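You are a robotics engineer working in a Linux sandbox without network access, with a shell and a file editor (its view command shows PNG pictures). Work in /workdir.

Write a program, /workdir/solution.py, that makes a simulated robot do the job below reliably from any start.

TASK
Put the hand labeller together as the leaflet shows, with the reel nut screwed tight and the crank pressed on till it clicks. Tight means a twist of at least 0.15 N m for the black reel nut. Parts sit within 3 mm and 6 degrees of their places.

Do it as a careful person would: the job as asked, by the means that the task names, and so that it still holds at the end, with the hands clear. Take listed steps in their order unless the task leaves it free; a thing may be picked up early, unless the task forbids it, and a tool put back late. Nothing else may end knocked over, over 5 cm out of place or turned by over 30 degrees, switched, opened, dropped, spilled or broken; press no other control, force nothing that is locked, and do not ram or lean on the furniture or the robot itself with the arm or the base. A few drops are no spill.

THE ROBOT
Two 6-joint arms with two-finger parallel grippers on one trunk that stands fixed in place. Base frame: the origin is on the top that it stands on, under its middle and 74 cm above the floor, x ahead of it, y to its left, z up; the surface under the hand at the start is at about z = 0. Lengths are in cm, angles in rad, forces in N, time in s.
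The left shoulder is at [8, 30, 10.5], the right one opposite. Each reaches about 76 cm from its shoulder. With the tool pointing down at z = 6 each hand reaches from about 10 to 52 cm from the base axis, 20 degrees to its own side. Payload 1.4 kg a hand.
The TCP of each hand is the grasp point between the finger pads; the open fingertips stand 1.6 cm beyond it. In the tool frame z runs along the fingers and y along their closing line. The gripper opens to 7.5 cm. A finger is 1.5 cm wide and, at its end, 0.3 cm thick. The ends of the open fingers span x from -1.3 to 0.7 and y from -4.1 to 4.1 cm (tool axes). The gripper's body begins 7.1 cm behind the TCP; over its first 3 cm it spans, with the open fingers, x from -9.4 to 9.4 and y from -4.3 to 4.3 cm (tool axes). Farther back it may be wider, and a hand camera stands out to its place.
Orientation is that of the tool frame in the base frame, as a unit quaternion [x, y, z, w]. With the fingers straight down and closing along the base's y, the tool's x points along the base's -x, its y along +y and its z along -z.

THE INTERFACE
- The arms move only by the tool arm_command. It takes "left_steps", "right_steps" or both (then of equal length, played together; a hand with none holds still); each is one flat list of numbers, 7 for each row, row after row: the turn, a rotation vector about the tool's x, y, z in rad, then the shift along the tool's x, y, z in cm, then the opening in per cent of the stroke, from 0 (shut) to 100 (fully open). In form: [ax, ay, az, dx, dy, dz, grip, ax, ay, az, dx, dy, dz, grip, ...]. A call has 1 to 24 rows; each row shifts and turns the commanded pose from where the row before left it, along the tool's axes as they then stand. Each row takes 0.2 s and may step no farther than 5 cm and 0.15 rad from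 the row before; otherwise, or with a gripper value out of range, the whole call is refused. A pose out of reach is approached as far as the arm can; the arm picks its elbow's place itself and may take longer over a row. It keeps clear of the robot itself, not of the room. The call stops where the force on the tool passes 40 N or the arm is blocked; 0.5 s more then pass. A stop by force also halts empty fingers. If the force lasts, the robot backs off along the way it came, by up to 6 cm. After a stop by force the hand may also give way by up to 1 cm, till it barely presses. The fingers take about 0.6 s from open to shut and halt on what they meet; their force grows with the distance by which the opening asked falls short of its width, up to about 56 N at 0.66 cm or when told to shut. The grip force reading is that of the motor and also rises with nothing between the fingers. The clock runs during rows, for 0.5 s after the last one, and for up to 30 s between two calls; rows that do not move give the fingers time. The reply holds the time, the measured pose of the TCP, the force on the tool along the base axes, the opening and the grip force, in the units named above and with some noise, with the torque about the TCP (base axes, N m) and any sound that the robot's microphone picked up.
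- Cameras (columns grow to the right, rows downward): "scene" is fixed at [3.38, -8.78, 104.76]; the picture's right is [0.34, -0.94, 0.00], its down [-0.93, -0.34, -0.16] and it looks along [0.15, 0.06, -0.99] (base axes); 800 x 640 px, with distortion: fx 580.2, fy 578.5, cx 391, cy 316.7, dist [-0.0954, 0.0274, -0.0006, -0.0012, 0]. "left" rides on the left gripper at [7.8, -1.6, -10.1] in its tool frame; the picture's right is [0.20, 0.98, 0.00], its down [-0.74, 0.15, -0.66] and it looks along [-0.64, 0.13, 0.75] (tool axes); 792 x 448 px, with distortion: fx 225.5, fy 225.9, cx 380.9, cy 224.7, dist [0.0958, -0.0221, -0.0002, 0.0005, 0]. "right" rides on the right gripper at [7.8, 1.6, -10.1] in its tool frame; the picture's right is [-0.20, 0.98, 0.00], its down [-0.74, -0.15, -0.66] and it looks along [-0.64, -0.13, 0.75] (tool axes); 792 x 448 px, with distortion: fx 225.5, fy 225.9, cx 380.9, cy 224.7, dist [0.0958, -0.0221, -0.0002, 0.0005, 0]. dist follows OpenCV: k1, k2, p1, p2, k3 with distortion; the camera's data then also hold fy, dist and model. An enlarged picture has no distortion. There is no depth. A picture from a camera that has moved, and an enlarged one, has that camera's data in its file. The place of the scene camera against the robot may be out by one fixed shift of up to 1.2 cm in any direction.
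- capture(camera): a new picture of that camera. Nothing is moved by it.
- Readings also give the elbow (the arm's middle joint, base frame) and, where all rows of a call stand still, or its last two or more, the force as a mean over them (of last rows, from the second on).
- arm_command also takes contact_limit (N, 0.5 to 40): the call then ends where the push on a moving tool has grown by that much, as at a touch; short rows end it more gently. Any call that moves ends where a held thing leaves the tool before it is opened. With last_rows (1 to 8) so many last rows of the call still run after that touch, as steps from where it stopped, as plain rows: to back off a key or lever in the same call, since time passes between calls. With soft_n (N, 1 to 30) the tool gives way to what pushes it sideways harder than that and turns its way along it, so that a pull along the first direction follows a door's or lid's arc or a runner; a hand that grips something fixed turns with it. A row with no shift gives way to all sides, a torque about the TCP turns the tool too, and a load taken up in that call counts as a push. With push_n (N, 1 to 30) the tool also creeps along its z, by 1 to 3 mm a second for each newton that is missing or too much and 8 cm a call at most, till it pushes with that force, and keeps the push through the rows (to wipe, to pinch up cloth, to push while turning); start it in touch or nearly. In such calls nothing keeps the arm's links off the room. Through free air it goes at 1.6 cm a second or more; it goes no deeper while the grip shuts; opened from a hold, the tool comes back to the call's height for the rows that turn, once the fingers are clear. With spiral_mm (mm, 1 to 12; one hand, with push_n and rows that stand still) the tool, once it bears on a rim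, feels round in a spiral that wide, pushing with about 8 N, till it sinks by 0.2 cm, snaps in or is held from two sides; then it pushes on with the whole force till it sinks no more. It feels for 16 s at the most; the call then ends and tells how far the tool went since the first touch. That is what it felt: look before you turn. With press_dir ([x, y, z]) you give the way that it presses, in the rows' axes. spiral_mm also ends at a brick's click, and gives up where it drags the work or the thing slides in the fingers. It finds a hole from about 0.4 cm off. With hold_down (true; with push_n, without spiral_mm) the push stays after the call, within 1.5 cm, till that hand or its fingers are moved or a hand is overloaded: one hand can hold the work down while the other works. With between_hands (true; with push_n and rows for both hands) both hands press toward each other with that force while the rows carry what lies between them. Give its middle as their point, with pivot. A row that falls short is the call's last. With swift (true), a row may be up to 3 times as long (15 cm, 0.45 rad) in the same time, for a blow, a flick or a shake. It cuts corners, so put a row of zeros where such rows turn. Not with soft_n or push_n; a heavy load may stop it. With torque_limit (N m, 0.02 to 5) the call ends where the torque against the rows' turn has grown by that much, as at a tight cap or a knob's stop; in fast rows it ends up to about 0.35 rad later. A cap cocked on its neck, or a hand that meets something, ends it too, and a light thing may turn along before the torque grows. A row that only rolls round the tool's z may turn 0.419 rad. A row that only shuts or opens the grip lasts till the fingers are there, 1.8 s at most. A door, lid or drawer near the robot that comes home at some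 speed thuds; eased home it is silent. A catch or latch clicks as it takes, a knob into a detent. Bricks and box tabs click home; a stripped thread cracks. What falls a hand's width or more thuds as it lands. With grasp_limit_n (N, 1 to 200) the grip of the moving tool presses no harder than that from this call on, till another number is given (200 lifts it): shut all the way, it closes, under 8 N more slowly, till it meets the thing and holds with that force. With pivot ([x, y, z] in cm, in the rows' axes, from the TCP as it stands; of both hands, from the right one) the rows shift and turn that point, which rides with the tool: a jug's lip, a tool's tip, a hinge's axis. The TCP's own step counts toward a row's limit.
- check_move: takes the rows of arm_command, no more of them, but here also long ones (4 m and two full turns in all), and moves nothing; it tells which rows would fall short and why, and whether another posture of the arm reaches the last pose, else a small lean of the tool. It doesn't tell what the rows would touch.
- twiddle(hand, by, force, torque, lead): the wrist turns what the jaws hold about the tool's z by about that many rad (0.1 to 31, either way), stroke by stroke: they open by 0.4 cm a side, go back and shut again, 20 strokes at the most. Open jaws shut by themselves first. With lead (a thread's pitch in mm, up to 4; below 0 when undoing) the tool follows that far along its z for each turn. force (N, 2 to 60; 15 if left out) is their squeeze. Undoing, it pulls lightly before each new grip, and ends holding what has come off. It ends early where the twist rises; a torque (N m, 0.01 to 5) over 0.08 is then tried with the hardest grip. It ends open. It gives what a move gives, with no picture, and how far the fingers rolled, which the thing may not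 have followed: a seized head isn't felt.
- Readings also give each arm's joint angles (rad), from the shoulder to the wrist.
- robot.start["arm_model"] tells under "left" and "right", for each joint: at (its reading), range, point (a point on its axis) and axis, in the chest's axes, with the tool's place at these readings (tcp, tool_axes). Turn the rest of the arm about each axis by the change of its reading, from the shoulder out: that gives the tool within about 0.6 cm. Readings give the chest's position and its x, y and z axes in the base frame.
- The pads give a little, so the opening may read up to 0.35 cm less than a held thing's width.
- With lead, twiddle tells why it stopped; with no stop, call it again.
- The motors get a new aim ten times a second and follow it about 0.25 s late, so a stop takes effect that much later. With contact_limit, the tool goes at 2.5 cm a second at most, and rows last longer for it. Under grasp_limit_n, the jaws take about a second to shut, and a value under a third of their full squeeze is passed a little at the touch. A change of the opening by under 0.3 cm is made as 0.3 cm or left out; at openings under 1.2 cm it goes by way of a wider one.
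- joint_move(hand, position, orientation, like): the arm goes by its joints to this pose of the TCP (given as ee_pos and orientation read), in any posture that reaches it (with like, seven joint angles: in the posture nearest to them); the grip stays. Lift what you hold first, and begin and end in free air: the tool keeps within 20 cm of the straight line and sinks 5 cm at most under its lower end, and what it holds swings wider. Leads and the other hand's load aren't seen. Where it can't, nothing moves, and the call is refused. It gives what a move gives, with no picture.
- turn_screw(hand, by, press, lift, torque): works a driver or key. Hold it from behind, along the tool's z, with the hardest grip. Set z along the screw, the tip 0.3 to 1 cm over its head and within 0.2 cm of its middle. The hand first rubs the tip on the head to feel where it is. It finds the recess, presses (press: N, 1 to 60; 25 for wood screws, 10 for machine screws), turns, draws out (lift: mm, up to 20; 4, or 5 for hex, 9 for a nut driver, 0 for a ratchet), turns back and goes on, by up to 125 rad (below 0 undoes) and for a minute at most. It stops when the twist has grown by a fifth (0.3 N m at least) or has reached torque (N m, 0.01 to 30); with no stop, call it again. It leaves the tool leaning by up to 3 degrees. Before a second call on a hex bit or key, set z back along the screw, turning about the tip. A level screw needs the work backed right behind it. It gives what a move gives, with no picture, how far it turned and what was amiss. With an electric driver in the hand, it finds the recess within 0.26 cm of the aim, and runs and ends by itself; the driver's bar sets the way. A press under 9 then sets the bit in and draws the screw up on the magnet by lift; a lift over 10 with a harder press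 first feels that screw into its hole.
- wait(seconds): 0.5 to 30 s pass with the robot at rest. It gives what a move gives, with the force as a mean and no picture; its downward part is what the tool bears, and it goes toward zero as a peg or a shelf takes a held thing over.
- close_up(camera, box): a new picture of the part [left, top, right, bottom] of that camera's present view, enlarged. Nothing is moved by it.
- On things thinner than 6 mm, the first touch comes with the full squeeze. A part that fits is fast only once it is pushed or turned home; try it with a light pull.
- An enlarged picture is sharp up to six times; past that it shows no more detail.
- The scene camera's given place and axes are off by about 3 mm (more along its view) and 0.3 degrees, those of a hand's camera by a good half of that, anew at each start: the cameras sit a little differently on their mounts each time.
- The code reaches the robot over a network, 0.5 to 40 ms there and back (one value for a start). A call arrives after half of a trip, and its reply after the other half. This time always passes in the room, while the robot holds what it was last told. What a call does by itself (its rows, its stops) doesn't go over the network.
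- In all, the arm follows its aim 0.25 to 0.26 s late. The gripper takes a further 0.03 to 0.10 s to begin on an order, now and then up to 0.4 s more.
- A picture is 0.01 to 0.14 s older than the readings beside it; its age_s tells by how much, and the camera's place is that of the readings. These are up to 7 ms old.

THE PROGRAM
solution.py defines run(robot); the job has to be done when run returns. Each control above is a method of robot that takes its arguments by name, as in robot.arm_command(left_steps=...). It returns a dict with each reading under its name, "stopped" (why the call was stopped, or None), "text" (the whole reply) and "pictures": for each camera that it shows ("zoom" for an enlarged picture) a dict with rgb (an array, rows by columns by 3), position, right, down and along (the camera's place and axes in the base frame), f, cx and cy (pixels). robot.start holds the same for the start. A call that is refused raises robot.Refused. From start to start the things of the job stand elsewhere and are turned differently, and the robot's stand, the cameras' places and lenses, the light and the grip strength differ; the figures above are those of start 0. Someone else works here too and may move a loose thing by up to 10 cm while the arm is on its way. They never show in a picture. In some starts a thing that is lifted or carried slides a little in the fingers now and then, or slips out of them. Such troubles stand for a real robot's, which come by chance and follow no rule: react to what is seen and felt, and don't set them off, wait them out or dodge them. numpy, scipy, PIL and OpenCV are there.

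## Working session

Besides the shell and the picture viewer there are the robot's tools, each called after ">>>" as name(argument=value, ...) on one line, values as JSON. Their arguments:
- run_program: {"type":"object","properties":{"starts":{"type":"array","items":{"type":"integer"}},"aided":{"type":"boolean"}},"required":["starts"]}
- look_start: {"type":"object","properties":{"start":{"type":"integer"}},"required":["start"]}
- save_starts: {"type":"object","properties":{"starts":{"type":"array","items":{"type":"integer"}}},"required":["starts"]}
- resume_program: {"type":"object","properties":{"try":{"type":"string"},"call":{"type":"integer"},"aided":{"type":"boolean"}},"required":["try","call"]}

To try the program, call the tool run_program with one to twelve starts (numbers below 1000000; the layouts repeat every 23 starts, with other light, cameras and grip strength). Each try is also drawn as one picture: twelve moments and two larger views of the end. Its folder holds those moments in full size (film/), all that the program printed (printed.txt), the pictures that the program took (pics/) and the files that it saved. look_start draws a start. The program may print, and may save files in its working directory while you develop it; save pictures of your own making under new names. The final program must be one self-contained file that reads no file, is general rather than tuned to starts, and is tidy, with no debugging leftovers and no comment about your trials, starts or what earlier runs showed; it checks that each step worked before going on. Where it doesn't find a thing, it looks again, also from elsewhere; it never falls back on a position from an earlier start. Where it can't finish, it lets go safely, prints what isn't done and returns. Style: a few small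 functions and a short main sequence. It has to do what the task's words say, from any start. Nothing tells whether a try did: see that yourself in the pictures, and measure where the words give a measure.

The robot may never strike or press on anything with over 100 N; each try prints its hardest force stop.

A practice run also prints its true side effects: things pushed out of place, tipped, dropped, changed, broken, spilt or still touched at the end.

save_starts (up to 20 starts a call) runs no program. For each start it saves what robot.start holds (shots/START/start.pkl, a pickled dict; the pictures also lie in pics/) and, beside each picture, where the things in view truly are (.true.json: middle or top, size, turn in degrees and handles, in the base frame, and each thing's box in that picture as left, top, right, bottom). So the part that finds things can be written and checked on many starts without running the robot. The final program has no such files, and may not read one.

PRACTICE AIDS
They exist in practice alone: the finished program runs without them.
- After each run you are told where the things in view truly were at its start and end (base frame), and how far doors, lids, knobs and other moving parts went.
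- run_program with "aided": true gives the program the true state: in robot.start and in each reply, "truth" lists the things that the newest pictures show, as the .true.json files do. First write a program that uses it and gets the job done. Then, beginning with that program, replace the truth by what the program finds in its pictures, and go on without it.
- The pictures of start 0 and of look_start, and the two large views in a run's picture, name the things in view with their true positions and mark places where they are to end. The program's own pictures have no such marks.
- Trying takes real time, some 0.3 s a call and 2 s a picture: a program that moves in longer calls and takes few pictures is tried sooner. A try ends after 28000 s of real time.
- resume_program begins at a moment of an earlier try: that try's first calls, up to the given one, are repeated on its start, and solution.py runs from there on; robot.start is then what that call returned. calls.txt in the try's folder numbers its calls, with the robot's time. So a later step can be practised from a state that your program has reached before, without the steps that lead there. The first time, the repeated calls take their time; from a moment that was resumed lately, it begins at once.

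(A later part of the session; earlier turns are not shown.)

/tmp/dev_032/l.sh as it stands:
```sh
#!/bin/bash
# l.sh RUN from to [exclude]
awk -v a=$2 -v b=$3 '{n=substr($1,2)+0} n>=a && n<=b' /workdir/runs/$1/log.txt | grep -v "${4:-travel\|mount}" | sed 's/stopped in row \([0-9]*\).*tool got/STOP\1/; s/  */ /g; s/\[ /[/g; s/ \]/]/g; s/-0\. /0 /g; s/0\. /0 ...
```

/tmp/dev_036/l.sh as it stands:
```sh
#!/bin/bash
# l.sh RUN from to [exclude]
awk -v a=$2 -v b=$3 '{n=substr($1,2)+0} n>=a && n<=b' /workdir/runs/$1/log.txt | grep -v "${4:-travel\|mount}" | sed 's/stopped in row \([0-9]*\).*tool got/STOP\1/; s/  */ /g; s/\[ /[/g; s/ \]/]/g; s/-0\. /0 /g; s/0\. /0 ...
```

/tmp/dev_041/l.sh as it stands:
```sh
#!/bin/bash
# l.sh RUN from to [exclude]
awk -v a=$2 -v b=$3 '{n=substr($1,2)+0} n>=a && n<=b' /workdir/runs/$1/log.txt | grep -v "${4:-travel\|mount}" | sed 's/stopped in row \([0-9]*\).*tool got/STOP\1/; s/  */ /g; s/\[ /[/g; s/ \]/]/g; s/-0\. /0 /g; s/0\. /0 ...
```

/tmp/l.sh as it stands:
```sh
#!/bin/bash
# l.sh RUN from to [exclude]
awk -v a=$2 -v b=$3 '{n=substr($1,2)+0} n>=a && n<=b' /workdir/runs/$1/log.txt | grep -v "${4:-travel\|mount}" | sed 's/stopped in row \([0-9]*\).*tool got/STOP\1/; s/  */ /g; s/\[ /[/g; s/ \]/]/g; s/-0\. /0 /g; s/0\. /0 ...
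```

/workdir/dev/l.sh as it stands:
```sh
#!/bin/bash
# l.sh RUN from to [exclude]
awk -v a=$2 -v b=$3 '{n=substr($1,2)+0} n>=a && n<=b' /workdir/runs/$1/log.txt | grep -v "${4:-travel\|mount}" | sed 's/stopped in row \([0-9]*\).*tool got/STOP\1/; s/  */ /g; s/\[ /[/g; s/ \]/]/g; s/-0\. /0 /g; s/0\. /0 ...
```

>>> run_program(starts=[41,42,43,44,45,46,47,48,49,50,51,52])

```text
start 41: the program ran to its end; ended at 694 s after 493 calls; force stops 0; side effects: none; picture: runs/042_start41/film.png
truly, at the start (base frame, cm): labeller base middle [33.2, -1.8, 4.3], turned -90.0 degrees; grey reel hub middle [46.8, 23.3, 2.1], turned -87.0 degrees; ampoule label roll middle [37.0, 15.9, 1.9], turned 101.0 degrees; red reel cover middle [28.5, 31.6, 1.4], turned -176.0 degrees; white guide roller middle [29.6, 24.3, 2.2], turned 60.0 degrees; white guide roller middle [21.1, -11.0, 2.2], turned 131.0 degrees; steel peel plate middle [46.2, -7.8, 2.5], turned -90.0 degrees; blue take-up spool middle [49.2, -28.4, 2.3], turned -96.0 degrees; black drive drum middle [47.9, -16.2, 2.8], turned 106.0 degrees; orange ampoule nest middle [21.6, -34.2, 1.6], turned -125.0 degrees; black reel nut middle [46.0, 1.8, 1.5], turned 30.0 degrees; crank middle [32.2, -21.8, 1.8], turned -116.0 degrees; labeller work board middle [35.2, -1.8, 1.0], turned -90.0 degrees; labeller leaflet middle [62.5, -2.0, 13.3], turned -90.0 degrees
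truly, at the end (base frame, cm): labeller base middle [33.2, -1.8, 4.3], turned -90.0 degrees; grey reel hub middle [34.3, 5.9, 3.6], turned -117.0 degrees; ampoule label roll middle [34.3, 5.9, 3.7], turned 72.0 degrees; red reel cover middle [34.3, 6.0, 5.6], turned 110.0 degrees; white guide roller middle [28.0, 1.7, 3.7], turned 13.0 degrees; white guide roller middle [31.4, -2.3, 3.7], turned 131.0 degrees; steel peel plate middle [29.2, -5.5, 4.0], turned -90.0 degrees; blue take-up spool middle [37.4, -1.8, 3.8], turned -49.0 degrees; black drive drum middle [36.2, -8.6, 4.3], turned -164.0 degrees; orange ampoule nest middle [29.1, -11.0, 3.1], turned -90.0 degrees; black reel nut middle [34.4, 6.0, 6.9], turned 90.0 degrees; crank middle [36.2, -10.4, 7.1], turned -92.0 degrees

start 42: the program ran to its end; ended at 779 s after 568 calls; force stops 0; side effects: none; picture: runs/042_start42/film.png
truly, at the start (base frame, cm): labeller base middle [33.0, -2.0, 4.3], turned -90.0 degrees; grey reel hub middle [49.7, 29.3, 2.1], turned -125.0 degrees; ampoule label roll middle [34.8, 19.4, 1.9], turned 71.0 degrees; red reel cover middle [24.3, 24.7, 1.5], turned 72.0 degrees; white guide roller middle [13.4, 6.0, 1.4], turned 82.0 degrees; white guide roller middle [20.9, -33.8, 2.2], turned -8.0 degrees; steel peel plate middle [46.0, -8.0, 2.5], turned -90.0 degrees; blue take-up spool middle [45.5, -33.1, 2.3], turned -146.0 degrees; black drive drum middle [39.3, -23.9, 2.8], turned -126.0 degrees; orange ampoule nest middle [25.9, -24.5, 1.6], turned -81.0 degrees; black reel nut middle [45.8, 7.4, 1.5], turned 26.0 degrees; crank middle [32.9, -31.5, 1.8], turned 136.0 degrees; labeller work board middle [35.0, -2.0, 1.0], turned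 -90.0 degrees; labeller leaflet middle [61.8, -4.6, 13.3], turned -90.0 degrees
truly, at the end (base frame, cm): labeller base middle [33.0, -2.0, 4.3], turned -90.0 degrees; grey reel hub middle [34.2, 5.9, 3.6], turned -166.0 degrees; ampoule label roll middle [34.2, 5.9, 3.7], turned 37.0 degrees; red reel cover middle [34.2, 5.8, 5.6], turned 9.0 degrees; white guide roller middle [31.2, -2.4, 3.7], turned 52.0 degrees; white guide roller middle [27.8, 1.7, 3.7], turned 112.0 degrees; steel peel plate middle [29.0, -5.6, 4.0], turned -90.0 degrees; blue take-up spool middle [37.2, -1.9, 3.8], turned -100.0 degrees; black drive drum middle [36.0, -8.8, 4.3], turned 22.0 degrees; orange ampoule nest middle [28.9, -11.2, 3.1], turned -90.0 degrees; black reel nut middle [34.2, 5.8, 6.9], turned -31.0 degrees; crank middle [36.0, -10.5, 7.1], turned -91.0 degrees

start 43: the program ran to its end; ended at 1093 s after 916 calls; force stops 0; side effects: none; picture: runs/042_start43/film.png
truly, at the start (base frame, cm): labeller base middle [33.0, -6.8, 4.3], turned -90.0 degrees; grey reel hub middle [38.3, 22.5, 2.1], turned 10.0 degrees; ampoule label roll middle [34.6, 11.7, 1.9], turned -90.0 degrees; red reel cover middle [12.8, -7.0, 0.7], turned 88.0 degrees; white guide roller middle [25.4, 15.6, 2.2], turned 105.0 degrees; white guide roller middle [23.4, -39.1, 2.2], turned -113.0 degrees; steel peel plate middle [46.0, -12.9, 2.5], turned -90.0 degrees; blue take-up spool middle [47.5, -32.7, 2.3], turned -90.0 degrees; black drive drum middle [47.1, 1.9, 2.8], turned -173.0 degrees; orange ampoule nest middle [29.0, -36.1, 1.6], turned 100.0 degrees; black reel nut middle [47.6, 13.2, 1.5], turned 4.0 degrees; crank middle [35.6, -38.7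, 1.8], turned 5.0 degrees; labeller work board middle [35.0, -6.8, 1.0], turned -90.0 degrees; labeller leaflet middle [62.1, -7.4, 13.3], turned -90.0 degrees; red tape gun middle [24.9, 68.5, 2.9], turned 0.0 degrees
truly, at the end (base frame, cm): labeller base middle [33.0, -6.8, 4.3], turned -90.0 degrees; grey reel hub middle [34.3, 1.0, 3.6], turned -20.0 degrees; ampoule label roll middle [34.4, 0.9, 3.7], turned -105.0 degrees; red reel cover middle [34.3, 1.0, 5.6], turned 118.0 degrees; white guide roller middle [27.8, -3.2, 3.7], turned 78.0 degrees; white guide roller middle [31.2, -7.2, 3.7], turned -29.0 degrees; steel peel plate middle [29.0, -10.4, 4.0], turned -90.0 degrees; blue take-up spool middle [37.2, -6.8, 3.8], turned -59.0 degrees; black drive drum middle [36.0, -13.6, 4.3], turned -176.0 degrees; orange ampoule nest middle [29.0, -16.0, 3.1], turned -90.0 degrees; black reel nut middle [34.3, 1.0, 6.9], turned 93.0 degrees; crank middle [36.1, -15.4, 7.1], turned -87.0 degrees
Trouble: the arm was stopped on its way
Trouble: the crank slipped out of the fingers
Trouble: the crank isn't where it was

start 44: the program ran to its end; ended at 776 s after 590 calls; force stops 0; side effects: none; picture: runs/042_start44/film.png
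truly, at the start (base frame, cm): labeller base middle [33.0, -2.0, 4.3], turned -90.0 degrees; grey reel hub middle [35.8, 27.9, 2.1], turned 177.0 degrees; ampoule label roll middle [34.5, 16.5, 1.9], turned -90.0 degrees; red reel cover middle [23.3, 21.6, 1.5], turned 49.0 degrees; white guide roller middle [10.5, 5.4, 1.4], turned -84.0 degrees; white guide roller middle [20.5, -18.6, 2.2], turned -29.0 degrees; steel peel plate middle [46.0, -8.0, 2.5], turned -90.0 degrees; blue take-up spool middle [41.8, -33.1, 2.3], turned 163.0 degrees; black drive drum middle [48.7, -2.4, 2.8], turned -92.0 degrees; orange ampoule nest middle [26.8, -32.1, 1.6], turned -132.0 degrees; black reel nut middle [48.4, 4.0, 1.5], turned 144.0 degrees; crank middle [30.8, -23.8, 1.8], turned -95.0 degrees; labeller work board middle [35.0, -2.0, 1.0], turned -90.0 degrees; labeller leaflet middle [62.5, -2.0, 13.3], turned -90.0 degrees
truly, at the end (base frame, cm): labeller base middle [33.0, -2.0, 4.3], turned -90.0 degrees; grey reel hub middle [34.2, 5.8, 3.6], turned 132.0 degrees; ampoule label roll middle [34.1, 5.8, 3.7], turned -120.0 degrees; red reel cover middle [34.2, 5.8, 5.6], turned 15.0 degrees; white guide roller middle [27.8, 1.6, 3.7], turned -53.0 degrees; white guide roller middle [31.2, -2.4, 3.7], turned 1.0 degrees; steel peel plate middle [29.0, -5.6, 4.0], turned -90.0 degrees; blue take-up spool middle [37.2, -2.0, 3.8], turned -151.0 degrees; black drive drum middle [36.0, -8.8, 4.3], turned -13.0 degrees; orange ampoule nest middle [28.9, -11.2, 3.1], turned -90.0 degrees; black reel nut middle [34.2, 5.8, 6.9], turned -138.0 degrees; crank middle [36.0, -10.5, 7.1], turned -90.0 degrees

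start 45: the program ran to its end; ended at 763 s after 532 calls; force stops 0; side effects: none; picture: runs/042_start45/film.png
truly, at the start (base frame, cm): labeller base middle [33.0, -7.0, 4.3], turned -90.0 degrees; grey reel hub middle [48.1, 26.6, 2.0], turned 133.0 degrees; ampoule label roll middle [48.0, 9.7, 1.9], turned 86.0 degrees; red reel cover middle [12.7, 7.5, 0.7], turned -100.0 degrees; white guide roller middle [25.3, 17.8, 2.2], turned 18.0 degrees; white guide roller middle [16.2, -12.0, 1.4], turned 23.0 degrees; steel peel plate middle [46.0, -13.0, 2.5], turned -90.0 degrees; blue take-up spool middle [45.1, -39.1, 2.3], turned 119.0 degrees; black drive drum middle [47.9, -6.8, 2.8], turned -59.0 degrees; orange ampoule nest middle [23.7, -30.2, 1.6], turned -46.0 degrees; black reel nut middle [44.3, 2.3, 1.5], turned 39.0 degrees; crank middle [31.4, -28.8, 1.8], turned -127.0 degrees; labeller work board middle [35.0, -7.0, 1.0], turned -90.0 degrees; labeller leaflet middle [62.5, -7.0, 13.3], turned -90.0 degrees; red tape gun middle [24.9, 68.5, 2.9], turned 0.0 degrees
truly, at the end (base frame, cm): labeller base middle [33.0, -7.0, 4.3], turned -90.0 degrees; grey reel hub middle [34.2, 0.8, 3.6], turned 73.0 degrees; ampoule label roll middle [34.2, 0.9, 3.7], turned 56.0 degrees; red reel cover middle [34.2, 0.8, 5.6], turned -69.0 degrees; white guide roller middle [27.8, -3.4, 3.7], turned -12.0 degrees; white guide roller middle [31.2, -7.4, 3.7], turned 8.0 degrees; steel peel plate middle [29.0, -10.6, 4.0], turned -90.0 degrees; blue take-up spool middle [37.2, -7.0, 3.8], turned 167.0 degrees; black drive drum middle [36.0, -13.8, 4.3], turned 31.0 degrees; orange ampoule nest middle [28.9, -16.2, 3.1],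 turned -90.0 degrees; black reel nut middle [34.2, 0.8, 6.9], turned 87.0 degrees; crank middle [36.0, -15.6, 7.1], turned -91.0 degrees

start 46: the program ran to its end; ended at 1881 s after 1680 calls; force stops 6, the hardest at 60 N; side effects: none; picture: runs/042_start46/film.png
truly, at the start (base frame, cm): labeller base middle [28.6, 4.4, 4.3], turned -89.0 degrees; grey reel hub middle [28.6, 34.9, 2.1], turned 35.0 degrees; ampoule label roll middle [39.4, 22.7, 1.9], turned -20.0 degrees; red reel cover middle [11.9, 13.0, 1.1], turned 162.0 degrees; white guide roller middle [14.0, 31.3, 1.4], turned 13.0 degrees; white guide roller middle [16.1, -5.1, 2.2], turned 174.0 degrees; steel peel plate middle [41.7, -1.5, 2.5], turned -89.0 degrees; blue take-up spool middle [38.6, -21.1, 2.3], turned -54.0 degrees; black drive drum middle [39.3, -14.0, 2.8], turned -89.0 degrees; orange ampoule nest middle [9.0, -11.6, 0.8], turned 116.0 degrees; black reel nut middle [39.3, 3.4, 1.5], turned -45.0 degrees; crank middle [29.4, -30.2, 1.1], turned 23.0 degrees; labeller work board middle [30.6, 4.4, 1.0], turned -89.0 degrees; labeller leaflet middle [57.5, 3.0, 13.3], turned -90.0 degrees
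truly, at the end (base frame, cm): labeller base middle [28.6, 4.4, 4.3], turned -89.0 degrees; grey reel hub middle [29.7, 12.3, 3.6], turned -10.0 degrees; ampoule label roll middle [29.6, 12.3, 3.7], turned -32.0 degrees; red reel cover middle [29.7, 12.2, 5.6], turned 164.0 degrees; white guide roller middle [23.4, 8.0, 3.7], turned -1.0 degrees; white guide roller middle [26.8, 4.0, 3.7], turned 161.0 degrees; steel peel plate middle [24.6, 0.8, 4.0], turned -90.0 degrees; blue take-up spool middle [32.8, 4.5, 3.8], turned -42.0 degrees; black drive drum middle [31.7, -2.4, 4.3], turned -147.0 degrees; orange ampoule nest middle [24.6, -4.8, 3.1], turned -89.0 degrees; black reel nut middle [29.7, 12.2, 6.9], turned -164.0 degrees; crank middle [31.7, -4.1, 7.1], turned -89.0 degrees
Trouble: the white roller isn't where it was
Trouble: the arm was stopped on its way
Trouble: the arm was stopped on its way
Trouble: the arm was stopped on its way
Trouble: the arm was stopped on its way
Trouble: the arm was stopped on its way
Trouble: the peel plate isn't where it was
Trouble: the peel plate isn't where it was
Trouble: the black drum doesn't go on
Trouble: the arm doesn't get there
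Trouble: the arm doesn't get there
Trouble: the arm doesn't get there
Trouble: the hand met something
Trouble: the arm doesn't get there
Trouble: the arm doesn't get there
Trouble: the arm doesn't get there

start 47: the program ran to its end; ended at 947 s after 664 calls; force stops 0; side effects: none; picture: runs/042_start47/film.png
truly, at the start (base frame, cm): labeller base middle [32.8, -8.6, 4.3], turned -90.0 degrees; grey reel hub middle [41.8, 23.7, 2.1], turned -118.0 degrees; ampoule label roll middle [34.2, 9.9, 1.9], turned -90.0 degrees; red reel cover middle [24.0, 22.3, 1.5], turned 38.0 degrees; white guide roller middle [21.0, -11.4, 2.2], turned 112.0 degrees; white guide roller middle [15.3, 6.3, 1.4], turned 102.0 degrees; steel peel plate middle [45.8, -14.5, 2.5], turned -90.0 degrees; blue take-up spool middle [30.6, -39.5, 2.3], turned 58.0 degrees; black drive drum middle [44.4, -22.0, 2.8], turned 82.0 degrees; orange ampoule nest middle [18.2, -22.1, 1.3], turned 170.0 degrees; black reel nut middle [47.6, 0.8, 1.5], turned 7.0 degrees; crank middle [32.1, -32.6, 1.8], turned 26.0 degrees; labeller work board middle [34.8, -8.6, 1.0], turned -90.0 degrees; labeller leaflet middle [62.5, -7.0, 13.3], turned -90.0 degrees; red tape gun middle [24.9, 68.5, 2.9], turned 0.0 degrees
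truly, at the end (base frame, cm): labeller base middle [32.8, -8.6, 4.3], turned -90.0 degrees; grey reel hub middle [33.9, -0.8, 3.6], turned -180.0 degrees; ampoule label roll middle [33.9, -0.8, 3.7], turned -107.0 degrees; red reel cover middle [33.9, -0.8, 5.6], turned -22.0 degrees; white guide roller middle [30.9, -9.0, 3.7], turned 97.0 degrees; white guide roller middle [27.6, -5.0, 3.7], turned 118.0 degrees; steel peel plate middle [28.8, -12.3, 4.0], turned -90.0 degrees; blue take-up spool middle [36.9, -8.6, 3.8], turned 105.0 degrees; black drive drum middle [35.8, -15.4, 4.3], turned -19.0 degrees; orange ampoule nest middle [28.7, -17.8, 3.1], turned -90.0 degrees; black reel nut middle [33.9, -0.8, 6.9], turned 117.0 degrees; crank middle [35.8, -17.1, 7.1], turned -89.0 degrees
Trouble: the orange nest isn't where it was
Trouble: the grey hub slipped out of the fingers

start 48: the program ran to its end; ended at 824 s after 611 calls; force stops 0; side effects: none; picture: runs/042_start48/film.png
truly, at the start (base frame, cm): labeller base middle [33.0, -2.0, 4.3], turned -90.0 degrees; grey reel hub middle [38.6, 25.9, 2.1], turned -172.0 degrees; ampoule label roll middle [47.0, -0.8, 1.9], turned -79.0 degrees; red reel cover middle [24.4, 20.2, 1.5], turned -164.0 degrees; white guide roller middle [20.1, 2.5, 2.2], turned -68.0 degrees; white guide roller middle [11.7, -15.9, 1.4], turned -165.0 degrees; steel peel plate middle [46.0, -8.0, 2.5], turned -90.0 degrees; blue take-up spool middle [48.6, -31.6, 2.3], turned 80.0 degrees; black drive drum middle [48.1, -16.5, 2.8], turned -91.0 degrees; orange ampoule nest middle [25.7, -23.6, 1.6], turned 125.0 degrees; black reel nut middle [49.8, 12.5, 1.5], turned 106.0 degrees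; crank middle [40.5, -31.2, 1.8], turned -155.0 degrees; labeller work board middle [35.0, -2.0, 1.0], turned -90.0 degrees; labeller leaflet middle [62.5, -2.0, 13.3], turned -90.0 degrees
truly, at the end (base frame, cm): labeller base middle [33.0, -2.0, 4.3], turned -90.0 degrees; grey reel hub middle [34.2, 5.8, 3.6], turned 150.0 degrees; ampoule label roll middle [34.2, 5.8, 3.7], turned -90.0 degrees; red reel cover middle [34.2, 5.8, 5.6], turned 179.0 degrees; white guide roller middle [31.2, -2.4, 3.7], turned -83.0 degrees; white guide roller middle [27.8, 1.6, 3.7], turned 167.0 degrees; steel peel plate middle [29.0, -5.6, 4.0], turned -90.0 degrees; blue take-up spool middle [37.2, -2.0, 3.8], turned 128.0 degrees; black drive drum middle [36.0, -8.8, 4.3], turned -4.0 degrees; orange ampoule nest middle [28.9, -11.2, 3.1], turned -90.0 degrees; black reel nut middle [34.2, 5.8, 6.9], turned -94.0 degrees; crank middle [36.0, -10.5, 7.1], turned -90.0 degrees; red tape gun middle [24.9, 73.5, 2.9], turned 0.0 degrees
Trouble: the white roller isn't where it was

start 49: the program ran to its end; ended at 655 s after 446 calls; force stops 0; side effects: none; picture: runs/042_start49/film.png
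truly, at the start (base frame, cm): labeller base middle [33.0, -2.0, 4.3], turned -90.0 degrees; grey reel hub middle [30.9, 28.1, 2.1], turned 110.0 degrees; ampoule label roll middle [45.8, 8.5, 1.9], turned -10.0 degrees; red reel cover middle [12.1, 15.1, 0.7], turned -124.0 degrees; white guide roller middle [22.0, 6.0, 2.2], turned -73.0 degrees; white guide roller middle [15.3, -12.3, 1.4], turned -51.0 degrees; steel peel plate middle [46.0, -8.0, 2.5], turned -90.0 degrees; blue take-up spool middle [32.4, -20.6, 2.3], turned -66.0 degrees; black drive drum middle [48.4, -23.6, 2.8], turned -68.0 degrees; orange ampoule nest middle [9.2, -14.0, 0.8], turned -17.0 degrees; black reel nut middle [32.5, 17.9, 1.5], turned -116.0 degrees; crank middle [31.4, -32.5, 1.8], turned -102.0 degrees; labeller work board middle [35.0, -2.0, 1.0], turned -90.0 degrees; labeller leaflet middle [61.9, 3.1, 13.3], turned -88.0 degrees
truly, at the end (base frame, cm): labeller base middle [33.0, -2.0, 4.3], turned -90.0 degrees; grey reel hub middle [34.2, 5.8, 3.6], turned 73.0 degrees; ampoule label roll middle [34.2, 5.8, 3.7], turned -29.0 degrees; red reel cover middle [34.2, 5.8, 5.6], turned -139.0 degrees; white guide roller middle [27.8, 1.6, 3.7], turned -57.0 degrees; white guide roller middle [31.2, -2.4, 3.7], turned -40.0 degrees; steel peel plate middle [29.0, -5.6, 4.0], turned -90.0 degrees; blue take-up spool middle [37.2, -2.0, 3.8], turned -34.0 degrees; black drive drum middle [36.0, -8.8, 4.3], turned 25.0 degrees; orange ampoule nest middle [28.9, -11.2, 3.1], turned -90.0 degrees; black reel nut middle [34.2, 5.8, 6.9], turned 122.0 degrees; crank middle [36.0, -10.6, 7.1], turned -91.0 degrees

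start 50: the program ran to its end; ended at 862 s after 709 calls; force stops 0; side effects: none; picture: runs/042_start50/film.png
truly, at the start (base frame, cm): labeller base middle [32.9, -9.6, 4.3], turned -90.0 degrees; grey reel hub middle [50.3, 19.9, 2.1], turned 106.0 degrees; ampoule label roll middle [34.5, 8.9, 1.9], turned -90.0 degrees; red reel cover middle [24.3, 20.6, 1.5], turned 41.0 degrees; white guide roller middle [13.6, -7.4, 1.4], turned 14.0 degrees; white guide roller middle [29.8, -37.8, 2.2], turned 102.0 degrees; steel peel plate middle [45.9, -15.7, 2.5], turned -90.0 degrees; blue take-up spool middle [44.2, -39.6, 2.3], turned 92.0 degrees; black drive drum middle [48.2, -25.1, 2.8], turned -172.0 degrees; orange ampoule nest middle [20.7, -33.8, 1.6], turned 126.0 degrees; black reel nut middle [49.4, -7.3, 1.5], turned 51.0 degrees; crank middle [30.6, -27.0, 1.8], turned -106.0 degrees; labeller work board middle [34.9, -9.6, 1.0], turned -90.0 degrees; labeller leaflet middle [62.5, -12.0, 13.3], turned -90.0 degrees; red tape gun middle [24.9, 63.5, 2.9], turned 0.0 degrees
truly, at the end (base frame, cm): labeller base middle [32.9, -9.6, 4.3], turned -90.0 degrees; grey reel hub middle [34.1, -1.8, 3.6], turned 77.0 degrees; ampoule label roll middle [34.1, -1.9, 3.7], turned -117.0 degrees; red reel cover middle [34.1, -1.8, 5.6], turned 25.0 degrees; white guide roller middle [31.1, -10.0, 3.7], turned -29.0 degrees; white guide roller middle [27.7, -5.9, 3.7], turned 158.0 degrees; steel peel plate middle [28.8, -13.2, 4.0], turned -90.0 degrees; blue take-up spool middle [37.1, -9.6, 3.8], turned 133.0 degrees; black drive drum middle [35.8, -16.4, 4.3], turned -22.0 degrees; orange ampoule nest middle [28.8,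 -18.8, 3.1], turned -90.0 degrees; black reel nut middle [34.1, -1.8, 6.9], turned 134.0 degrees; crank middle [35.8, -18.1, 7.1], turned -90.0 degrees
Trouble: the arm doesn't get there

start 51: the program ran to its end; ended at 854 s after 600 calls; force stops 0; side effects: none; picture: runs/042_start51/film.png
truly, at the start (base frame, cm): labeller base middle [33.0, 8.0, 4.3], turned -90.0 degrees; grey reel hub middle [44.9, 38.4, 2.1], turned -105.0 degrees; ampoule label roll middle [34.5, 26.5, 1.9], turned -90.0 degrees; red reel cover middle [21.8, 30.5, 1.5], turned 27.0 degrees; white guide roller middle [28.4, 41.9, 1.4], turned 164.0 degrees; white guide roller middle [8.2, -10.8, 1.4], turned -139.0 degrees; steel peel plate middle [46.0, 2.0, 2.5], turned -90.0 degrees; blue take-up spool middle [36.7, -24.1, 2.3], turned 116.0 degrees; black drive drum middle [46.0, -9.0, 2.8], turned 158.0 degrees; orange ampoule nest middle [27.3, -20.7, 1.6], turned 108.0 degrees; black reel nut middle [46.8, 16.0, 1.5], turned -28.0 degrees; crank middle [51.0, -19.7, 1.5], turned 46.0 degrees; labeller work board middle [35.0, 8.0, 1.0], turned -90.0 degrees; labeller leaflet middle [61.6, 8.5, 13.3], turned -89.0 degrees
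truly, at the end (base frame, cm): labeller base middle [33.0, 8.0, 4.3], turned -90.0 degrees; grey reel hub middle [34.2, 15.8, 3.6], turned -121.0 degrees; ampoule label roll middle [34.3, 15.9, 3.7], turned -116.0 degrees; red reel cover middle [34.2, 15.8, 5.6], turned -43.0 degrees; white guide roller middle [27.8, 11.6, 3.7], turned 75.0 degrees; white guide roller middle [31.2, 7.6, 3.7], turned -139.0 degrees; steel peel plate middle [29.0, 4.4, 4.0], turned -90.0 degrees; blue take-up spool middle [37.2, 8.0, 3.8], turned 144.0 degrees; black drive drum middle [36.0, 1.2, 4.3], turned -158.0 degrees; orange ampoule nest middle [28.9, -1.1, 3.1], turned -90.0 degrees; black reel nut middle [34.2, 15.8, 6.9], turned -105.0 degrees; crank middle [36.0, -0.6, 7.1], turned -92.0 degrees
Trouble: the grey hub slipped out of the fingers
Trouble: the black drum isn't where it was
Trouble: the black drum slipped out of the fingers
Trouble: there is no clear way for the arm

start 52: the program ran to its end; ended at 741 s after 503 calls; force stops 0; side effects: none; picture: runs/042_start52/film.png
truly, at the start (base frame, cm): labeller base middle [33.0, 8.0, 4.3], turned -90.0 degrees; grey reel hub middle [32.9, 40.4, 2.1], turned -70.0 degrees; ampoule label roll middle [34.5, 26.5, 1.9], turned -90.0 degrees; red reel cover middle [11.0, 14.7, 0.7], turned -115.0 degrees; white guide roller middle [16.1, -2.5, 1.4], turned -172.0 degrees; white guide roller middle [12.5, 1.7, 1.4], turned 33.0 degrees; steel peel plate middle [46.0, 2.0, 2.5], turned -90.0 degrees; blue take-up spool middle [47.5, -25.6, 2.1], turned -149.0 degrees; black drive drum middle [37.7, -11.7, 2.8], turned 42.0 degrees; orange ampoule nest middle [28.2, -24.2, 1.6],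 turned 33.0 degrees; black reel nut middle [41.9, 29.0, 1.5], turned 87.0 degrees; crank middle [30.8, -10.6, 1.8], turned -87.0 degrees; labeller work board middle [35.0, 8.0, 1.0], turned -90.0 degrees; labeller leaflet middle [62.1, 8.2, 13.3], turned -89.0 degrees
truly, at the end (base frame, cm): labeller base middle [33.0, 8.0, 4.3], turned -90.0 degrees; grey reel hub middle [34.2, 15.8, 3.6], turned -116.0 degrees; ampoule label roll middle [34.2, 15.8, 3.7], turned -106.0 degrees; red reel cover middle [34.2, 15.8, 5.6], turned -62.0 degrees; white guide roller middle [27.8, 11.6, 3.7], turned -125.0 degrees; white guide roller middle [31.2, 7.6, 3.7], turned 109.0 degrees; steel peel plate middle [29.0, 4.4, 4.0], turned -90.0 degrees; blue take-up spool middle [37.2, 8.0, 3.8], turned -77.0 degrees; black drive drum middle [36.0, 1.2, 4.3], turned 115.0 degrees; orange ampoule nest middle [28.9, -1.2, 3.1], turned -90.0 degrees; black reel nut middle [34.2, 15.8, 6.9], turned 58.0 degrees; crank middle [36.0, -0.6, 7.1], turned -91.0 degrees
Trouble: the blue spool isn't where it was
```

```bash
cd /workdir; grep -n -i "stop\|Trouble" runs/042_start46/log.txt | grep -v "down\|stroke" | cut -c1-330 | head -50; echo; grep -n -i "stop\|Trouble" runs/042_start43/log.txt | grep -v "down\|stroke" | cut -c1-330 | head
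```

```text
186:[169 t169 r336] TROUBLE the white roller isn't where it was
346:[406 t358 r684] TROUBLE the arm was stopped on its way
353:[453 t384 r726] TROUBLE the arm was stopped on its way
360:[507 t411 r762] TROUBLE the arm was stopped on its way
367:[566 t438 r796] TROUBLE the arm was stopped on its way
374:[606 t467 r832] TROUBLE the arm was stopped on its way
384:[656 t497 r870] TROUBLE the peel plate isn't where it was
526:[782 t631 r1062] TROUBLE the peel plate isn't where it was
975:[1367 t1478 r1973] TROUBLE the black drum doesn't go on
1014:[1452 t1574 r2092] TROUBLE the arm doesn't get there
1024:[1473 t1604 r2131] TROUBLE the arm doesn't get there
1034:[1494 t1638 r2170] TROUBLE the arm doesn't get there
1044:[1516 t1668 r2207] TROUBLE the hand met something
1054:[1540 t1703 r2248] TROUBLE the arm doesn't get there
1064:[1563 t1735 r2287] TROUBLE the arm doesn't get there
1074:[1589 t1770 r2329] TROUBLE the arm doesn't get there
1111:[1660 t1852 r2426] press 10 [ 0.01  0.   -0.   -0.14  0.06 -0.6 ] [1.3, -0.6, 10.9] ['stops so far: 6, the hardest at 60 N']
1112:[1661 t1853 r2429] press 22 [ 0.02  0.   -0.   -0.2   0.08 -0.77] [1.8, -2.8, 21.6] ['stops so far: 6, the hardest at 60 N']
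1113:[1662 t1855 r2432] press 30 [ 0.01  0.01 -0.   -0.32 -0.06 -1.35] [3.3, -3.7, 27.6] ['heard: snap', 'stops so far: 6, the hardest at 60 N']

295:[606 t702 r1101] TROUBLE the arm was stopped on its way
296:[609 t704 r1102] TROUBLE the crank slipped out of the fingers
390:[733 t839 r1252] TROUBLE the crank isn't where it was
```

View /workdir/runs/042_start46/film.png

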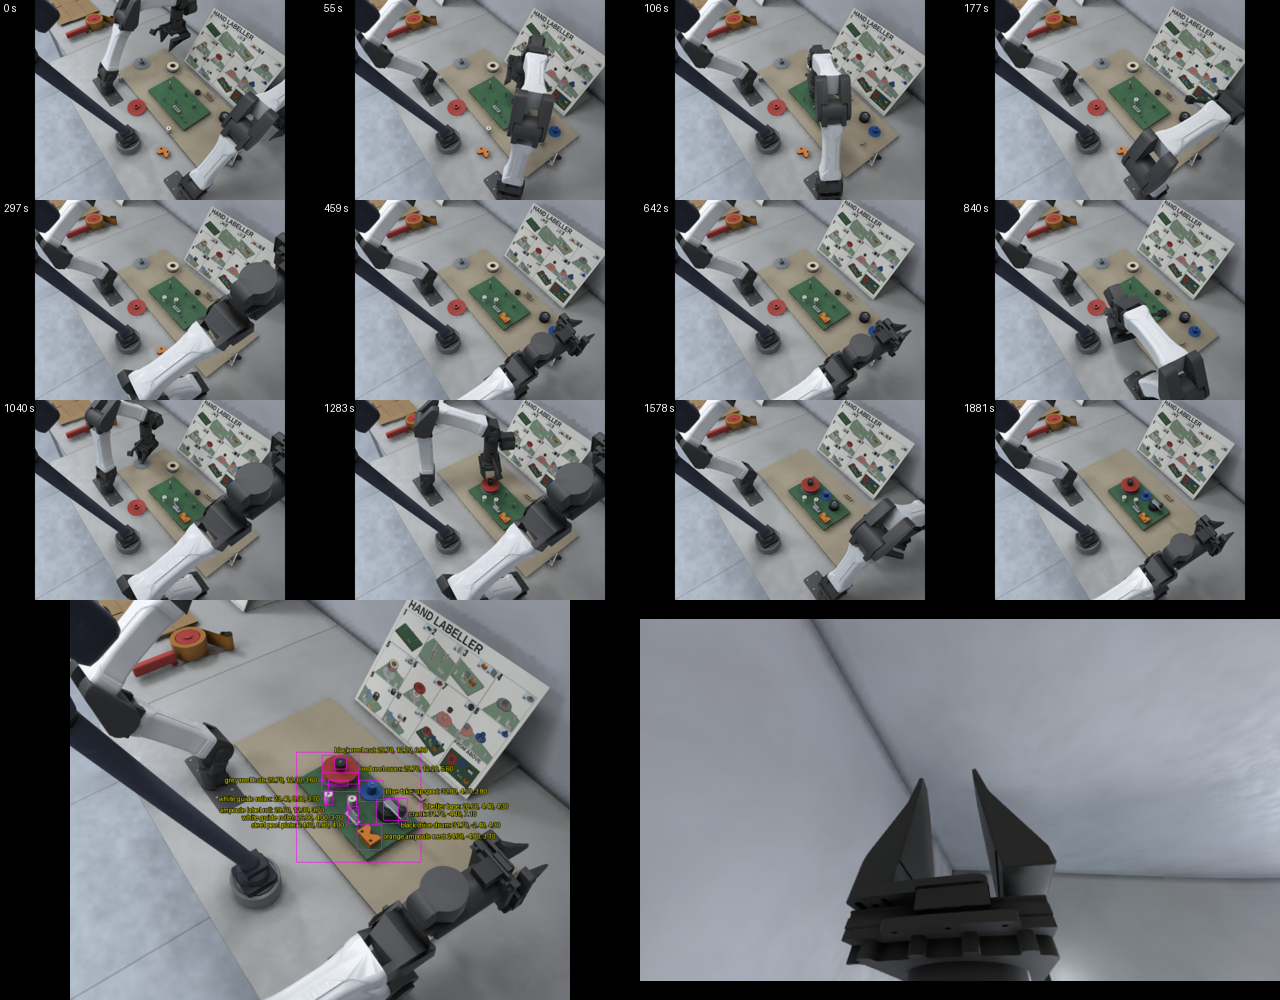

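```bash
cd /workdir; bash /tmp/l.sh 042_start46 355 460 'spot|mount' 260 | head -40; ls runs/042_start46; grep -n "stopped" runs/042_start46/raw.txt | grep -v "contact\|touch\|torque" | cut -c1-420 | head -30
```

```text
[405 t336] plan peel plate cost 49.1 right lean 90 grip 3.4 HALT [46.2 -28.2 0.15] [41.8 -100.8 -100.8] tilt 40
[405 t336] travel right 24 [0.28 0.84 1.01 0.62 -0.05 0.09]
[406 t358] TROUBLE the arm was stopped on its way
[410 t361] park left 0 [0 0 0 0.01 0.06 0 0 0.02]
[410 t361] park right 3 [0.23 0.22 0.28 0.12 0.11 0.13 0.12 0.13]
[410 t361] travel right 0 [-0.1 -1.35 2.75 0 0 0.]
[413 t365] base [28.65 4.26 1.11] [0.1 -0.5 -89.4] 0.72
[452 t365] plan peel plate cost 52.1 right lean 90 grip 3.4 HALT [43.8 -28.8 0.15] [84.9 35.2 35.2] tilt 40
[452 t365] travel right 0 [0.28 0.84 1.01 0.62 -0.05 0.09]
[453 t384] TROUBLE the arm was stopped on its way
[457 t387] park left 0 [0 0 0 0.01 0.06 0 0 0.02]
[457 t387] park right 3 [0.23 0.22 0.28 0.12 0.11 0.13 0.12 0.13]
[457 t387] travel right 0 [-0.1 -1.35 2.75 0 0 0.]
[460 t391] base [28.65 4.26 1.11] [0.1 -0.5 -89.4] 0.73
calls.txt
ck
dbg
film
film.png
log.txt
pics
printed.txt
raw.txt
solution.py
406:406 arm_command {'right_steps': (20, [-0.3, -0.7, -0.15, -36.81, -2.81, 9.55], 65)} -> [54.3, -15.67, 10.4] F[-2.9, -0.3, -0.1] T[-0.03, -0.21, -0.04] w4.92 g0.2 stopped in row 19 (right hand): the force on the tool passed its limit at 40 N (the readings are from after the stop); the commanded pose is now the measured one ["right joints allow a turn about the tool's z of: [1.92, -2.269]", 'stops so far: 1, the ha
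453:453 arm_command {'right_steps': (18, [-0.32, 1.07, 0.0, 7.53, 14.94, 47.92], 65)} -> [60.14, -16.44, 20.33] F[2.6, 0.7, 3.2] T[0.02, -0.01, 0.07] w4.92 g0.2 stopped in row 15 (right hand): the force on the tool passed its limit at 40 N (the readings are from after the stop); the commanded pose is now the measured one ["right joints allow a turn about the tool's z of: [1.92, -2.094]", 'stops so far: 2, the hardest
507:507 arm_command {'right_steps': (18, [-0.29, 1.09, 0.0, 7.93, 14.98, 47.94], 65)} -> [61.71, -16.08, 20.06] F[-1.0, -0.1, -0.1] T[-0.01, -0.05, 0.06] w4.92 g0.1 stopped in row 16 (right hand): the force on the tool passed its limit at 40 N (the readings are from after the stop); the commanded pose is now the measured one ["right joints allow a turn about the tool's z of: [1.92, -2.094]", 'stops so far: 3, the har
566:566 arm_command {'right_steps': (18, [-0.29, 1.09, 0.0, 7.64, 14.97, 48.23], 65)} -> [62.43, -15.4, 19.05] F[1.0, -1.3, 4.8] T[0.0, 0.05, 0.06] w4.92 g0.1 stopped in row 16 (right hand): the force on the tool passed its limit at 60 N (the readings are from after the stop); the commanded pose is now the measured one ["right joints allow a turn about the tool's z of: [1.92, -2.094]", 'stops so far: 4, the hardest a
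606:606 arm_command {'right_steps': (18, [-0.3, 1.07, -0.01, 7.15, 14.88, 47.53], 65)} -> [62.19, -15.61, 20.14] F[-2.1, -0.3, 3.9] T[0.05, 0.02, 0.03] w4.92 g0.0 stopped in row 16 (right hand): the force on the tool passed its limit at 59 N (the readings are from after the stop); the commanded pose is now the measured one ["right joints allow a turn about the tool's z of: [1.92, -2.094]", 'stops so far: 5, the harde
1516:1516 arm_command {'right_steps': (3, [-0.0, -0.05, -0.0, -1.09, 0.12, 0.29], 41)} -> [27.75, -22.94, 3.71] F[-1.6, 0.1, 1.6] T[0.0, 0.02, -0.04] w3.17 g0.0 stopped in row 3 (right hand): the force on the tool passed its limit at 41 N (the readings are from after the stop); the commanded pose is now the measured one ["right joints allow a turn about the tool's z of: [1.396, -2.793]", 'stops so far: 6, the hardest
```

```bash
cd /workdir; sed -n 1,54p dev/dbg.py | cut -c1-220
```

```text
import pickle,glob,sys,time,os
np.set_printoptions(precision=3,suppress=True,linewidth=200)
def overlay(view,items,gain=1.3,spacing=0.12,scale=1):
    im=np.clip(view.image*gain,0,255).astype(np.uint8).copy()
    if scale!=1: im=cv2.resize(im,None,fx=scale,fy=scale,interpolation=cv2.INTER_CUBIC)
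    cols=[(255,0,255),(255,255,0),(0,255,255),(255,0,0)]
    for k,(shape,at) in enumerate(items):
        pts,_,_=contour(view,shape,at,spacing)
        for u in view.project(place(at,pts)):
            u=(u+0.5)*scale-0.5
            cv2.circle(im,(int(round(u[0]*16)),int(round(u[1]*16))),8,cols[k%4],-1,cv2.LINE_AA,4)
    return im
def save(ims,out='/workdir/pics/s.png',cols=2,scale=1.0):
    sys.path.insert(0,'/workdir/dev'); import sheet; sheet.sheet(ims,out,cols,scale)
def ld(f): return pickle.load(open(f,'rb'))
def readpose(r,h): return pose(r[h+'_ee_pos'],Rotation.from_quat(r[h+'_orientation']).as_rotvec())
def fmt(p): return f"{p[:3,3].round(2)} {np.degrees(turn_of(p)).round(1)}"
def truth_of(s):
    import json
    d={}
    for f in sorted(glob.glob(f'/workdir/runs/007_start{s}/p*.pkl'))[:7]:
        for t in ld(f)['truth']: d[(t['name'],tuple(t['centre']))]=t
    for cam in ('scene','left','right'):
        for t in json.load(open(f'/workdir/shots/{s}/pics/000_{cam}.true.json'))['things']: d[(t['name'],tuple(t['centre']))]=t
    return list(d.values())
class _Log: f=None; n=0; calls=0; t=0; truth={}; keep=True; t0=time.time(); last=None
def note(*a):
    line=f'[{_Log.calls} t{_Log.t:.0f} r{time.time()-_Log.t0:.0f}] '+' '.join(str(x) for x in a)
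    if _Log.f: _Log.f.write(line+'\n'); _Log.f.flush()
    else: print(line)
def picture(tag,views,items):
    if not _Log.f: return
    os.makedirs('dbg',exist_ok=True)
    for k,v in enumerate(views):
        cv2.imwrite(f'dbg/{_Log.calls:04d}_{tag}{k}.jpg',overlay(v,items,1.15,0.2)[...,::-1],[1,85])
class Spy:
    def __init__(s,robot):
        s.robot=robot; s.start=robot.start; s.Refused=robot.Refused; _Log.f=open('log.txt','w'); s.raw=open('raw.txt','w'); s.eat(robot.start); _Log.t0=time.time()
    def eat(s,r):
        _Log.t=r.get('t',_Log.t)
        tr=r.get('truth')
        if tr:
            tr=tr['things'] if isinstance(tr,dict) else tr
            _Log.last=tr
            for t in tr: _Log.truth[t['name']]=t
    def __getattr__(s,name):
        def call(**k):
            r=getattr(s.robot,name)(**k); _Log.calls+=1; s.eat(r)
            o={a:(b if not a.endswith('_steps') else (len(b)//7,np.reshape(b,(-1,7))[:,:6].sum(0).round(2).tolist(),round(b[-1]))) for a,b in k.items()}
            h='left' if 'left_steps' in k or k.get('hand')=='left' else 'right'
            extra=[l for l in r['text'].split('\n') if not l.startswith(('left_','right_','t:','chest'))] if name!='close_up' else ''
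            s.raw.write(f"{_Log.calls} {name} {o} "+(f"-> {r.get(h+'_ee_pos')} F{r.get(h+'_force')} T{r.get(h+'_wrist_torque')} w{r.get(h+'_width')} g{r.get(h+'_grasp_force')} {r['stopped']} {extra}" if name!='close_up' 
            return r
        return call
```

```bash
cd /workdir; bash /tmp/l.sh 042_start46 0 10 'xxx' 200 | head -8;  bash /tmp/l.sh 042_start46 0 410 'spot|mount' 200 | grep -i "plate\|leaflet\|board\|changed" | head -50
```

```text
[0 t0] park left 0 [0 0 0 0.01 0.05 0 0 0.02]
[0 t0] travel left 0 [0.1 -0.7 1.7 0.2 0 0.]
[1 t4] park right 3 [0.24 0.24 0.29 0.11 0.12 0.12 0.13 0.14]
[1 t4] travel right 0 [-0.1 -1.35 2.75 0 0 0.]
[3 t8] board [30.45 13.86 0.14] [0 0.5 -89.] 0.41
[3 t8] leaflet [0.43 27.52 -0.1] [0.4 0.1 -0.2] 0.52
[5 t8] base [28.67 3.7 1.11] [0.1 -0.5 -89.2] 0.71
[7 t11] mount left [0.02 0.1 0.18] [0 0 0.] 0.39
[3 t8] board [30.45 13.86 0.14] [0 0.5 -89.] 0.41
[3 t8] leaflet [0.43 27.52 -0.1] [0.4 0.1 -0.2] 0.52
[55 t74] plate 0.04 [0.03 0.02 0.] [-0.1 0.1 0.1] 
[55 t74] changed 0.0
[56 t74] spot peel plate [25. 1.5] score 0.36 merit 3 rating 0.07 tilt 89 
[57 t74] spot peel plate [30.5 12.5] score 0.37 merit 1 rating 0.04 tilt 89 
[58 t74] spot peel plate [41.5 -1.5] score 0.30 merit 1 rating 0.02 tilt 92 
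[59 t74] spot peel plate [33.25 -2.] score 0.23 merit 3 rating 0.04 tilt 90 
[60 t74] spot peel plate [15.25 -6.5] score 0.23 merit 0 rating 0.00 tilt 90 
[61 t74] spot peel plate [34.5 -8.25] score 0.31 merit 4 rating 0.09 tilt 87 
[62 t74] spot peel plate [34. 5.5] score 0.22 merit 1 rating 0.01 tilt 89 
[63 t74] spot peel plate [10 -14.5] score 0.34 merit 4 rating 0.10 tilt 84 
[63 t74] search peel plate 0.38 None None
[99 t115] plate 0.04 [0.06 0.01 -0.] [0 0 0.1] 
[99 t115] changed 0.005738612151293959
[100 t115] spot peel plate [28.75 6.25] score 0.29 merit -0 rating 0.00 tilt 84 
[101 t115] spot peel plate [16.5 -4.75] score 0.33 merit 1 rating 0.02 tilt 89 
[102 t115] spot peel plate [27.25 3.25] score 0.28 merit -0 rating 0.00 tilt 97 
[103 t115] spot peel plate [17.5 -8.] score 0.33 merit 1 rating 0.03 tilt 90 
[104 t115] spot peel plate [30.75 12.75] score 0.26 merit -0 rating 0.00 tilt 91 
[105 t115] spot peel plate [25.25 0.5] score 0.34 merit 0 rating 0.01 tilt 93 
[106 t115] spot peel plate [32.75 -2.] score 0.21 merit -0 rating 0.00 tilt 92 
[107 t115] spot peel plate [41.75 -2.] score 0.32 merit 3 rating 0.07 tilt 96 
[107 t115] search peel plate 0.38 None None
[121 t122] plate 0.04 [-0.03 0.03 0.01] [0 -0.1 0.1] 
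[121 t122] changed 0.04121195996739925
[122 t122] spot peel plate [30.5 -32.] score 0.19 merit -2 rating 0.00 tilt 92 
[123 t122] spot peel plate [28.75 6.25] score 0.29 merit -1 rating 0.00 tilt 97 
[124 t122] spot peel plate [17. -32.5] score 0.25 merit 1 rating 0.02 tilt 91 
[125 t122] spot peel plate [27.25 3.25] score 0.32 merit 1 rating 0.03 tilt 100 
[126 t122] spot peel plate [16. -5.25] score 0.35 merit 0 rating 0.01 tilt 92 
[127 t122] spot peel plate [27.25 -32.75] score 0.41 merit 4 rating 0.16 tilt 91 
[128 t122] spot peel plate [51.75 -19.25] score 0.23 merit 0 rating 0.01 tilt 92 
[129 t122] spot peel plate [16.75 -38.] score 0.06 merit -7 rating 0.00 tilt 89 
[129 t122] search peel plate 0.38 None None
[140 t131] plate 0.03 [0.02 0.04 0.] [-0.1 0 -0.] 
[140 t131] changed 0.012739080267347835
[141 t131] spot peel plate [28.75 6.25] score 0.24 merit -1 rating 0.00 tilt 94 
[142 t131] spot peel plate [16.5 -4.75] score 0.34 merit 3 rating 0.09 tilt 89 
[143 t131] spot peel plate [27.25 3.25] score 0.34 merit 3 rating 0.11 tilt 101 
[144 t131] spot peel plate [56. -14.5] score 0.38 merit 7 rating 0.24 tilt 99 
[145 t131] spot peel plate [44.5 -15.75] score 0.38 merit 8 rating 0.33 tilt 89 
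[146 t131] spot peel plate [51.75 -20.] score 0.21 merit 0 rating 0.00 tilt 90 
[147 t131] spot peel plate [32.25 -19.25] score 0.12 merit -5 rating 0.00 tilt 84 
[148 t131] spot peel plate [28.75 -18.75] score 0.15 merit -5 rating 0.00 tilt 91 
[148 t131] search peel plate 0.38 None None
[187 t181] plate 0.03 [0.02 0 -0.] [0 0 -0.1] 
[187 t181] changed 0.0048696282489228545
[188 t181] spot peel plate [28.75 6.25] score 0.23 merit -0 rating 0.00 tilt 96 
[189 t181] spot peel plate [16.5 -4.75] score 0.34 merit 1 rating 0.02 tilt 91 
```

```bash
cd /workdir; ls runs/042_start46/film runs/042_start46/dbg | head -150 | tr '\n' ' '; sed -n 404,409p runs/042_start46/raw.txt | cut -c1-200
```

```text
runs/042_start46/dbg: 0011_base0.jpg 0013_base0.jpg 0016_base0.jpg 0019_base0.jpg 0026_base0.jpg 0028_base0.jpg 0031_base0.jpg 0034_base0.jpg 0038_find0.jpg 0039_find0.jpg 0040_find0.jpg 0041_find0.jpg 0042_find0.jpg 0043_find0.jpg 0050_find0.jpg 0055_plate0.jpg 0065_measure0.jpg 0067_measure0.jpg 0071_measure0.jpg 0074_load0.jpg 0077_base0.jpg 0077_base1.jpg 0077_load0.jpg 0080_base0.jpg 0080_base1.jpg 0080_load0.jpg 0088_pin0.jpg 0099_plate0.jpg 0110_find0.jpg 0121_plate0.jpg 0140_plate0.jpg 0151_find0.jpg 0157_measure0.jpg 0159_measure0.jpg 0161_measure0.jpg 0169_measure0.jpg 0187_plate0.jpg 0192_find0.jpg 0200_measure0.jpg 0211_plate0.jpg 0222_find0.jpg 0227_plate0.jpg 0242_plate0.jpg 0248_find0.jpg 0273_find0.jpg 0277_measure0.jpg 0283_measure0.jpg 0285_measure0.jpg 0289_measure0.jpg 0292_load0.jpg 0295_base0.jpg 0295_base1.jpg 0295_load0.jpg 0298_base0.jpg 0298_base1.jpg 0298_load0.jpg 0304_pin0.jpg 0310_measure0.jpg 0313_measure0.jpg 0316_measure0.jpg 0320_load0.jpg 0324_base0.jpg 0324_base1.jpg 0324_load0.jpg 0327_base0.jpg 0327_base1.jpg 0327_load0.jpg 0334_pin0.jpg 0656_measure0.jpg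 0665_plate0.jpg 0675_plate0.jpg 0686_plate0.jpg 0697_plate0.jpg 0711_measure0.jpg 0715_measure0.jpg 0760_plate0.jpg 0772_find0.jpg 0775_find0.jpg 0780_measure0.jpg 0782_measure0.jpg 0791_plate0.jpg 0801_plate0.jpg 0812_plate0.jpg 0823_plate0.jpg 0837_measure0.jpg 0841_measure0.jpg 0887_plate0.jpg 0900_find0.jpg 0903_find0.jpg 0904_find0.jpg 0909_measure0.jpg 0912_plate0.jpg 0924_find0.jpg 0934_measure0.jpg 0938_plate0.jpg 0952_find0.jpg 0961_measure0.jpg 0968_measure0.jpg 0973_measure0.jpg 0986_find0.jpg 0990_measure0.jpg 0999_find0.jpg 1004_measure0.jpg 1013_find0.jpg 1017_measure0.jpg 1020_measure0.jpg 1022_measure0.jpg 1024_measure0.jpg 1027_load0.jpg 1030_base0.jpg 1030_base1.jpg 1030_load0.jpg 1033_base0.jpg 1033_base1.jpg 1033_load0.jpg 1045_pin0.jpg 1047_measure0.jpg 1049_measure0.jpg 1051_measure0.jpg 1054_load0.jpg 1057_base0.jpg 1057_base1.jpg 1057_load0.jpg 1060_base0.jpg 1060_base1.jpg 1060_load0.jpg 1066_pin0.jpg 1068_measure0.jpg 1070_measure0.jpg 1072_measure0.jpg 1075_load0.jpg 1078_base0.jpg 1078_base1.jpg 1078_load0.jpg 1082_base0.jpg 1082_base1.jpg 1082_load0.jpg 1088_pin0.jpg 1090_measure0.jpg 1092_measure0.jpg 1094_measure0.jpg 1097_load0.jpg 1100_base0.jpg 1100_base1.jpg 1100_load0.jpg 1104_base0.jpg 1104_base1.jpg 1104_load0.jpg 1113_pin0.jpg 404 check_move {'right_steps': (14, [0.01, -0.7, -0.1, -2.99, -32.39, 0.18], 79)} -> None FNone TNone wNone gNone None ['every row is in reach']
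405 check_move {'right_steps': (14, [0.01, -0.7, -0.1, -2.99, -32.39, 0.18], 79)} -> None FNone TNone wNone gNone None ['every row is in reach']
406 arm_command {'right_steps': (20, [-0.3, -0.7, -0.15, -36.81, -2.81, 9.55], 65)} -> [54.3, -15.67, 10.4] F[-2.9, -0.3, -0.1] T[-0.03, -0.21, -0.04] w4.92 g0.2 stopped in row 19 (right hand): the fo
407 arm_command {'left_steps': (1, [0.0, 0.0, 0.0, 0.0, 0.0, 0.0], 43)} -> [31.79, 32.11, 55.1] F[0.6, 0.3, -0.3] T[0.02, 0.03, -0.03] w3.25 g0.0 None ["left joints allow a turn about the tool's z of:
408 arm_command {'left_steps': (1, [0.0, 0.0, 0.0, 0.0, 0.0, 0.0], 43)} -> [31.79, 32.11, 55.1] F[-0.1, -0.5, -0.7] T[0.02, -0.02, -0.03] w3.25 g0.0 None ["left joints allow a turn about the tool's z 
409 arm_command {'right_steps': (1, [0.0, 0.0, 0.0, 0.0, 0.0, 0.0], 66)} -> [54.91, -15.56, 10.25] F[-1.0, -1.5, 5.3] T[0.2, -0.36, 0.05] w4.92 g0.0 None ["right joints allow a turn about the tool's z
```

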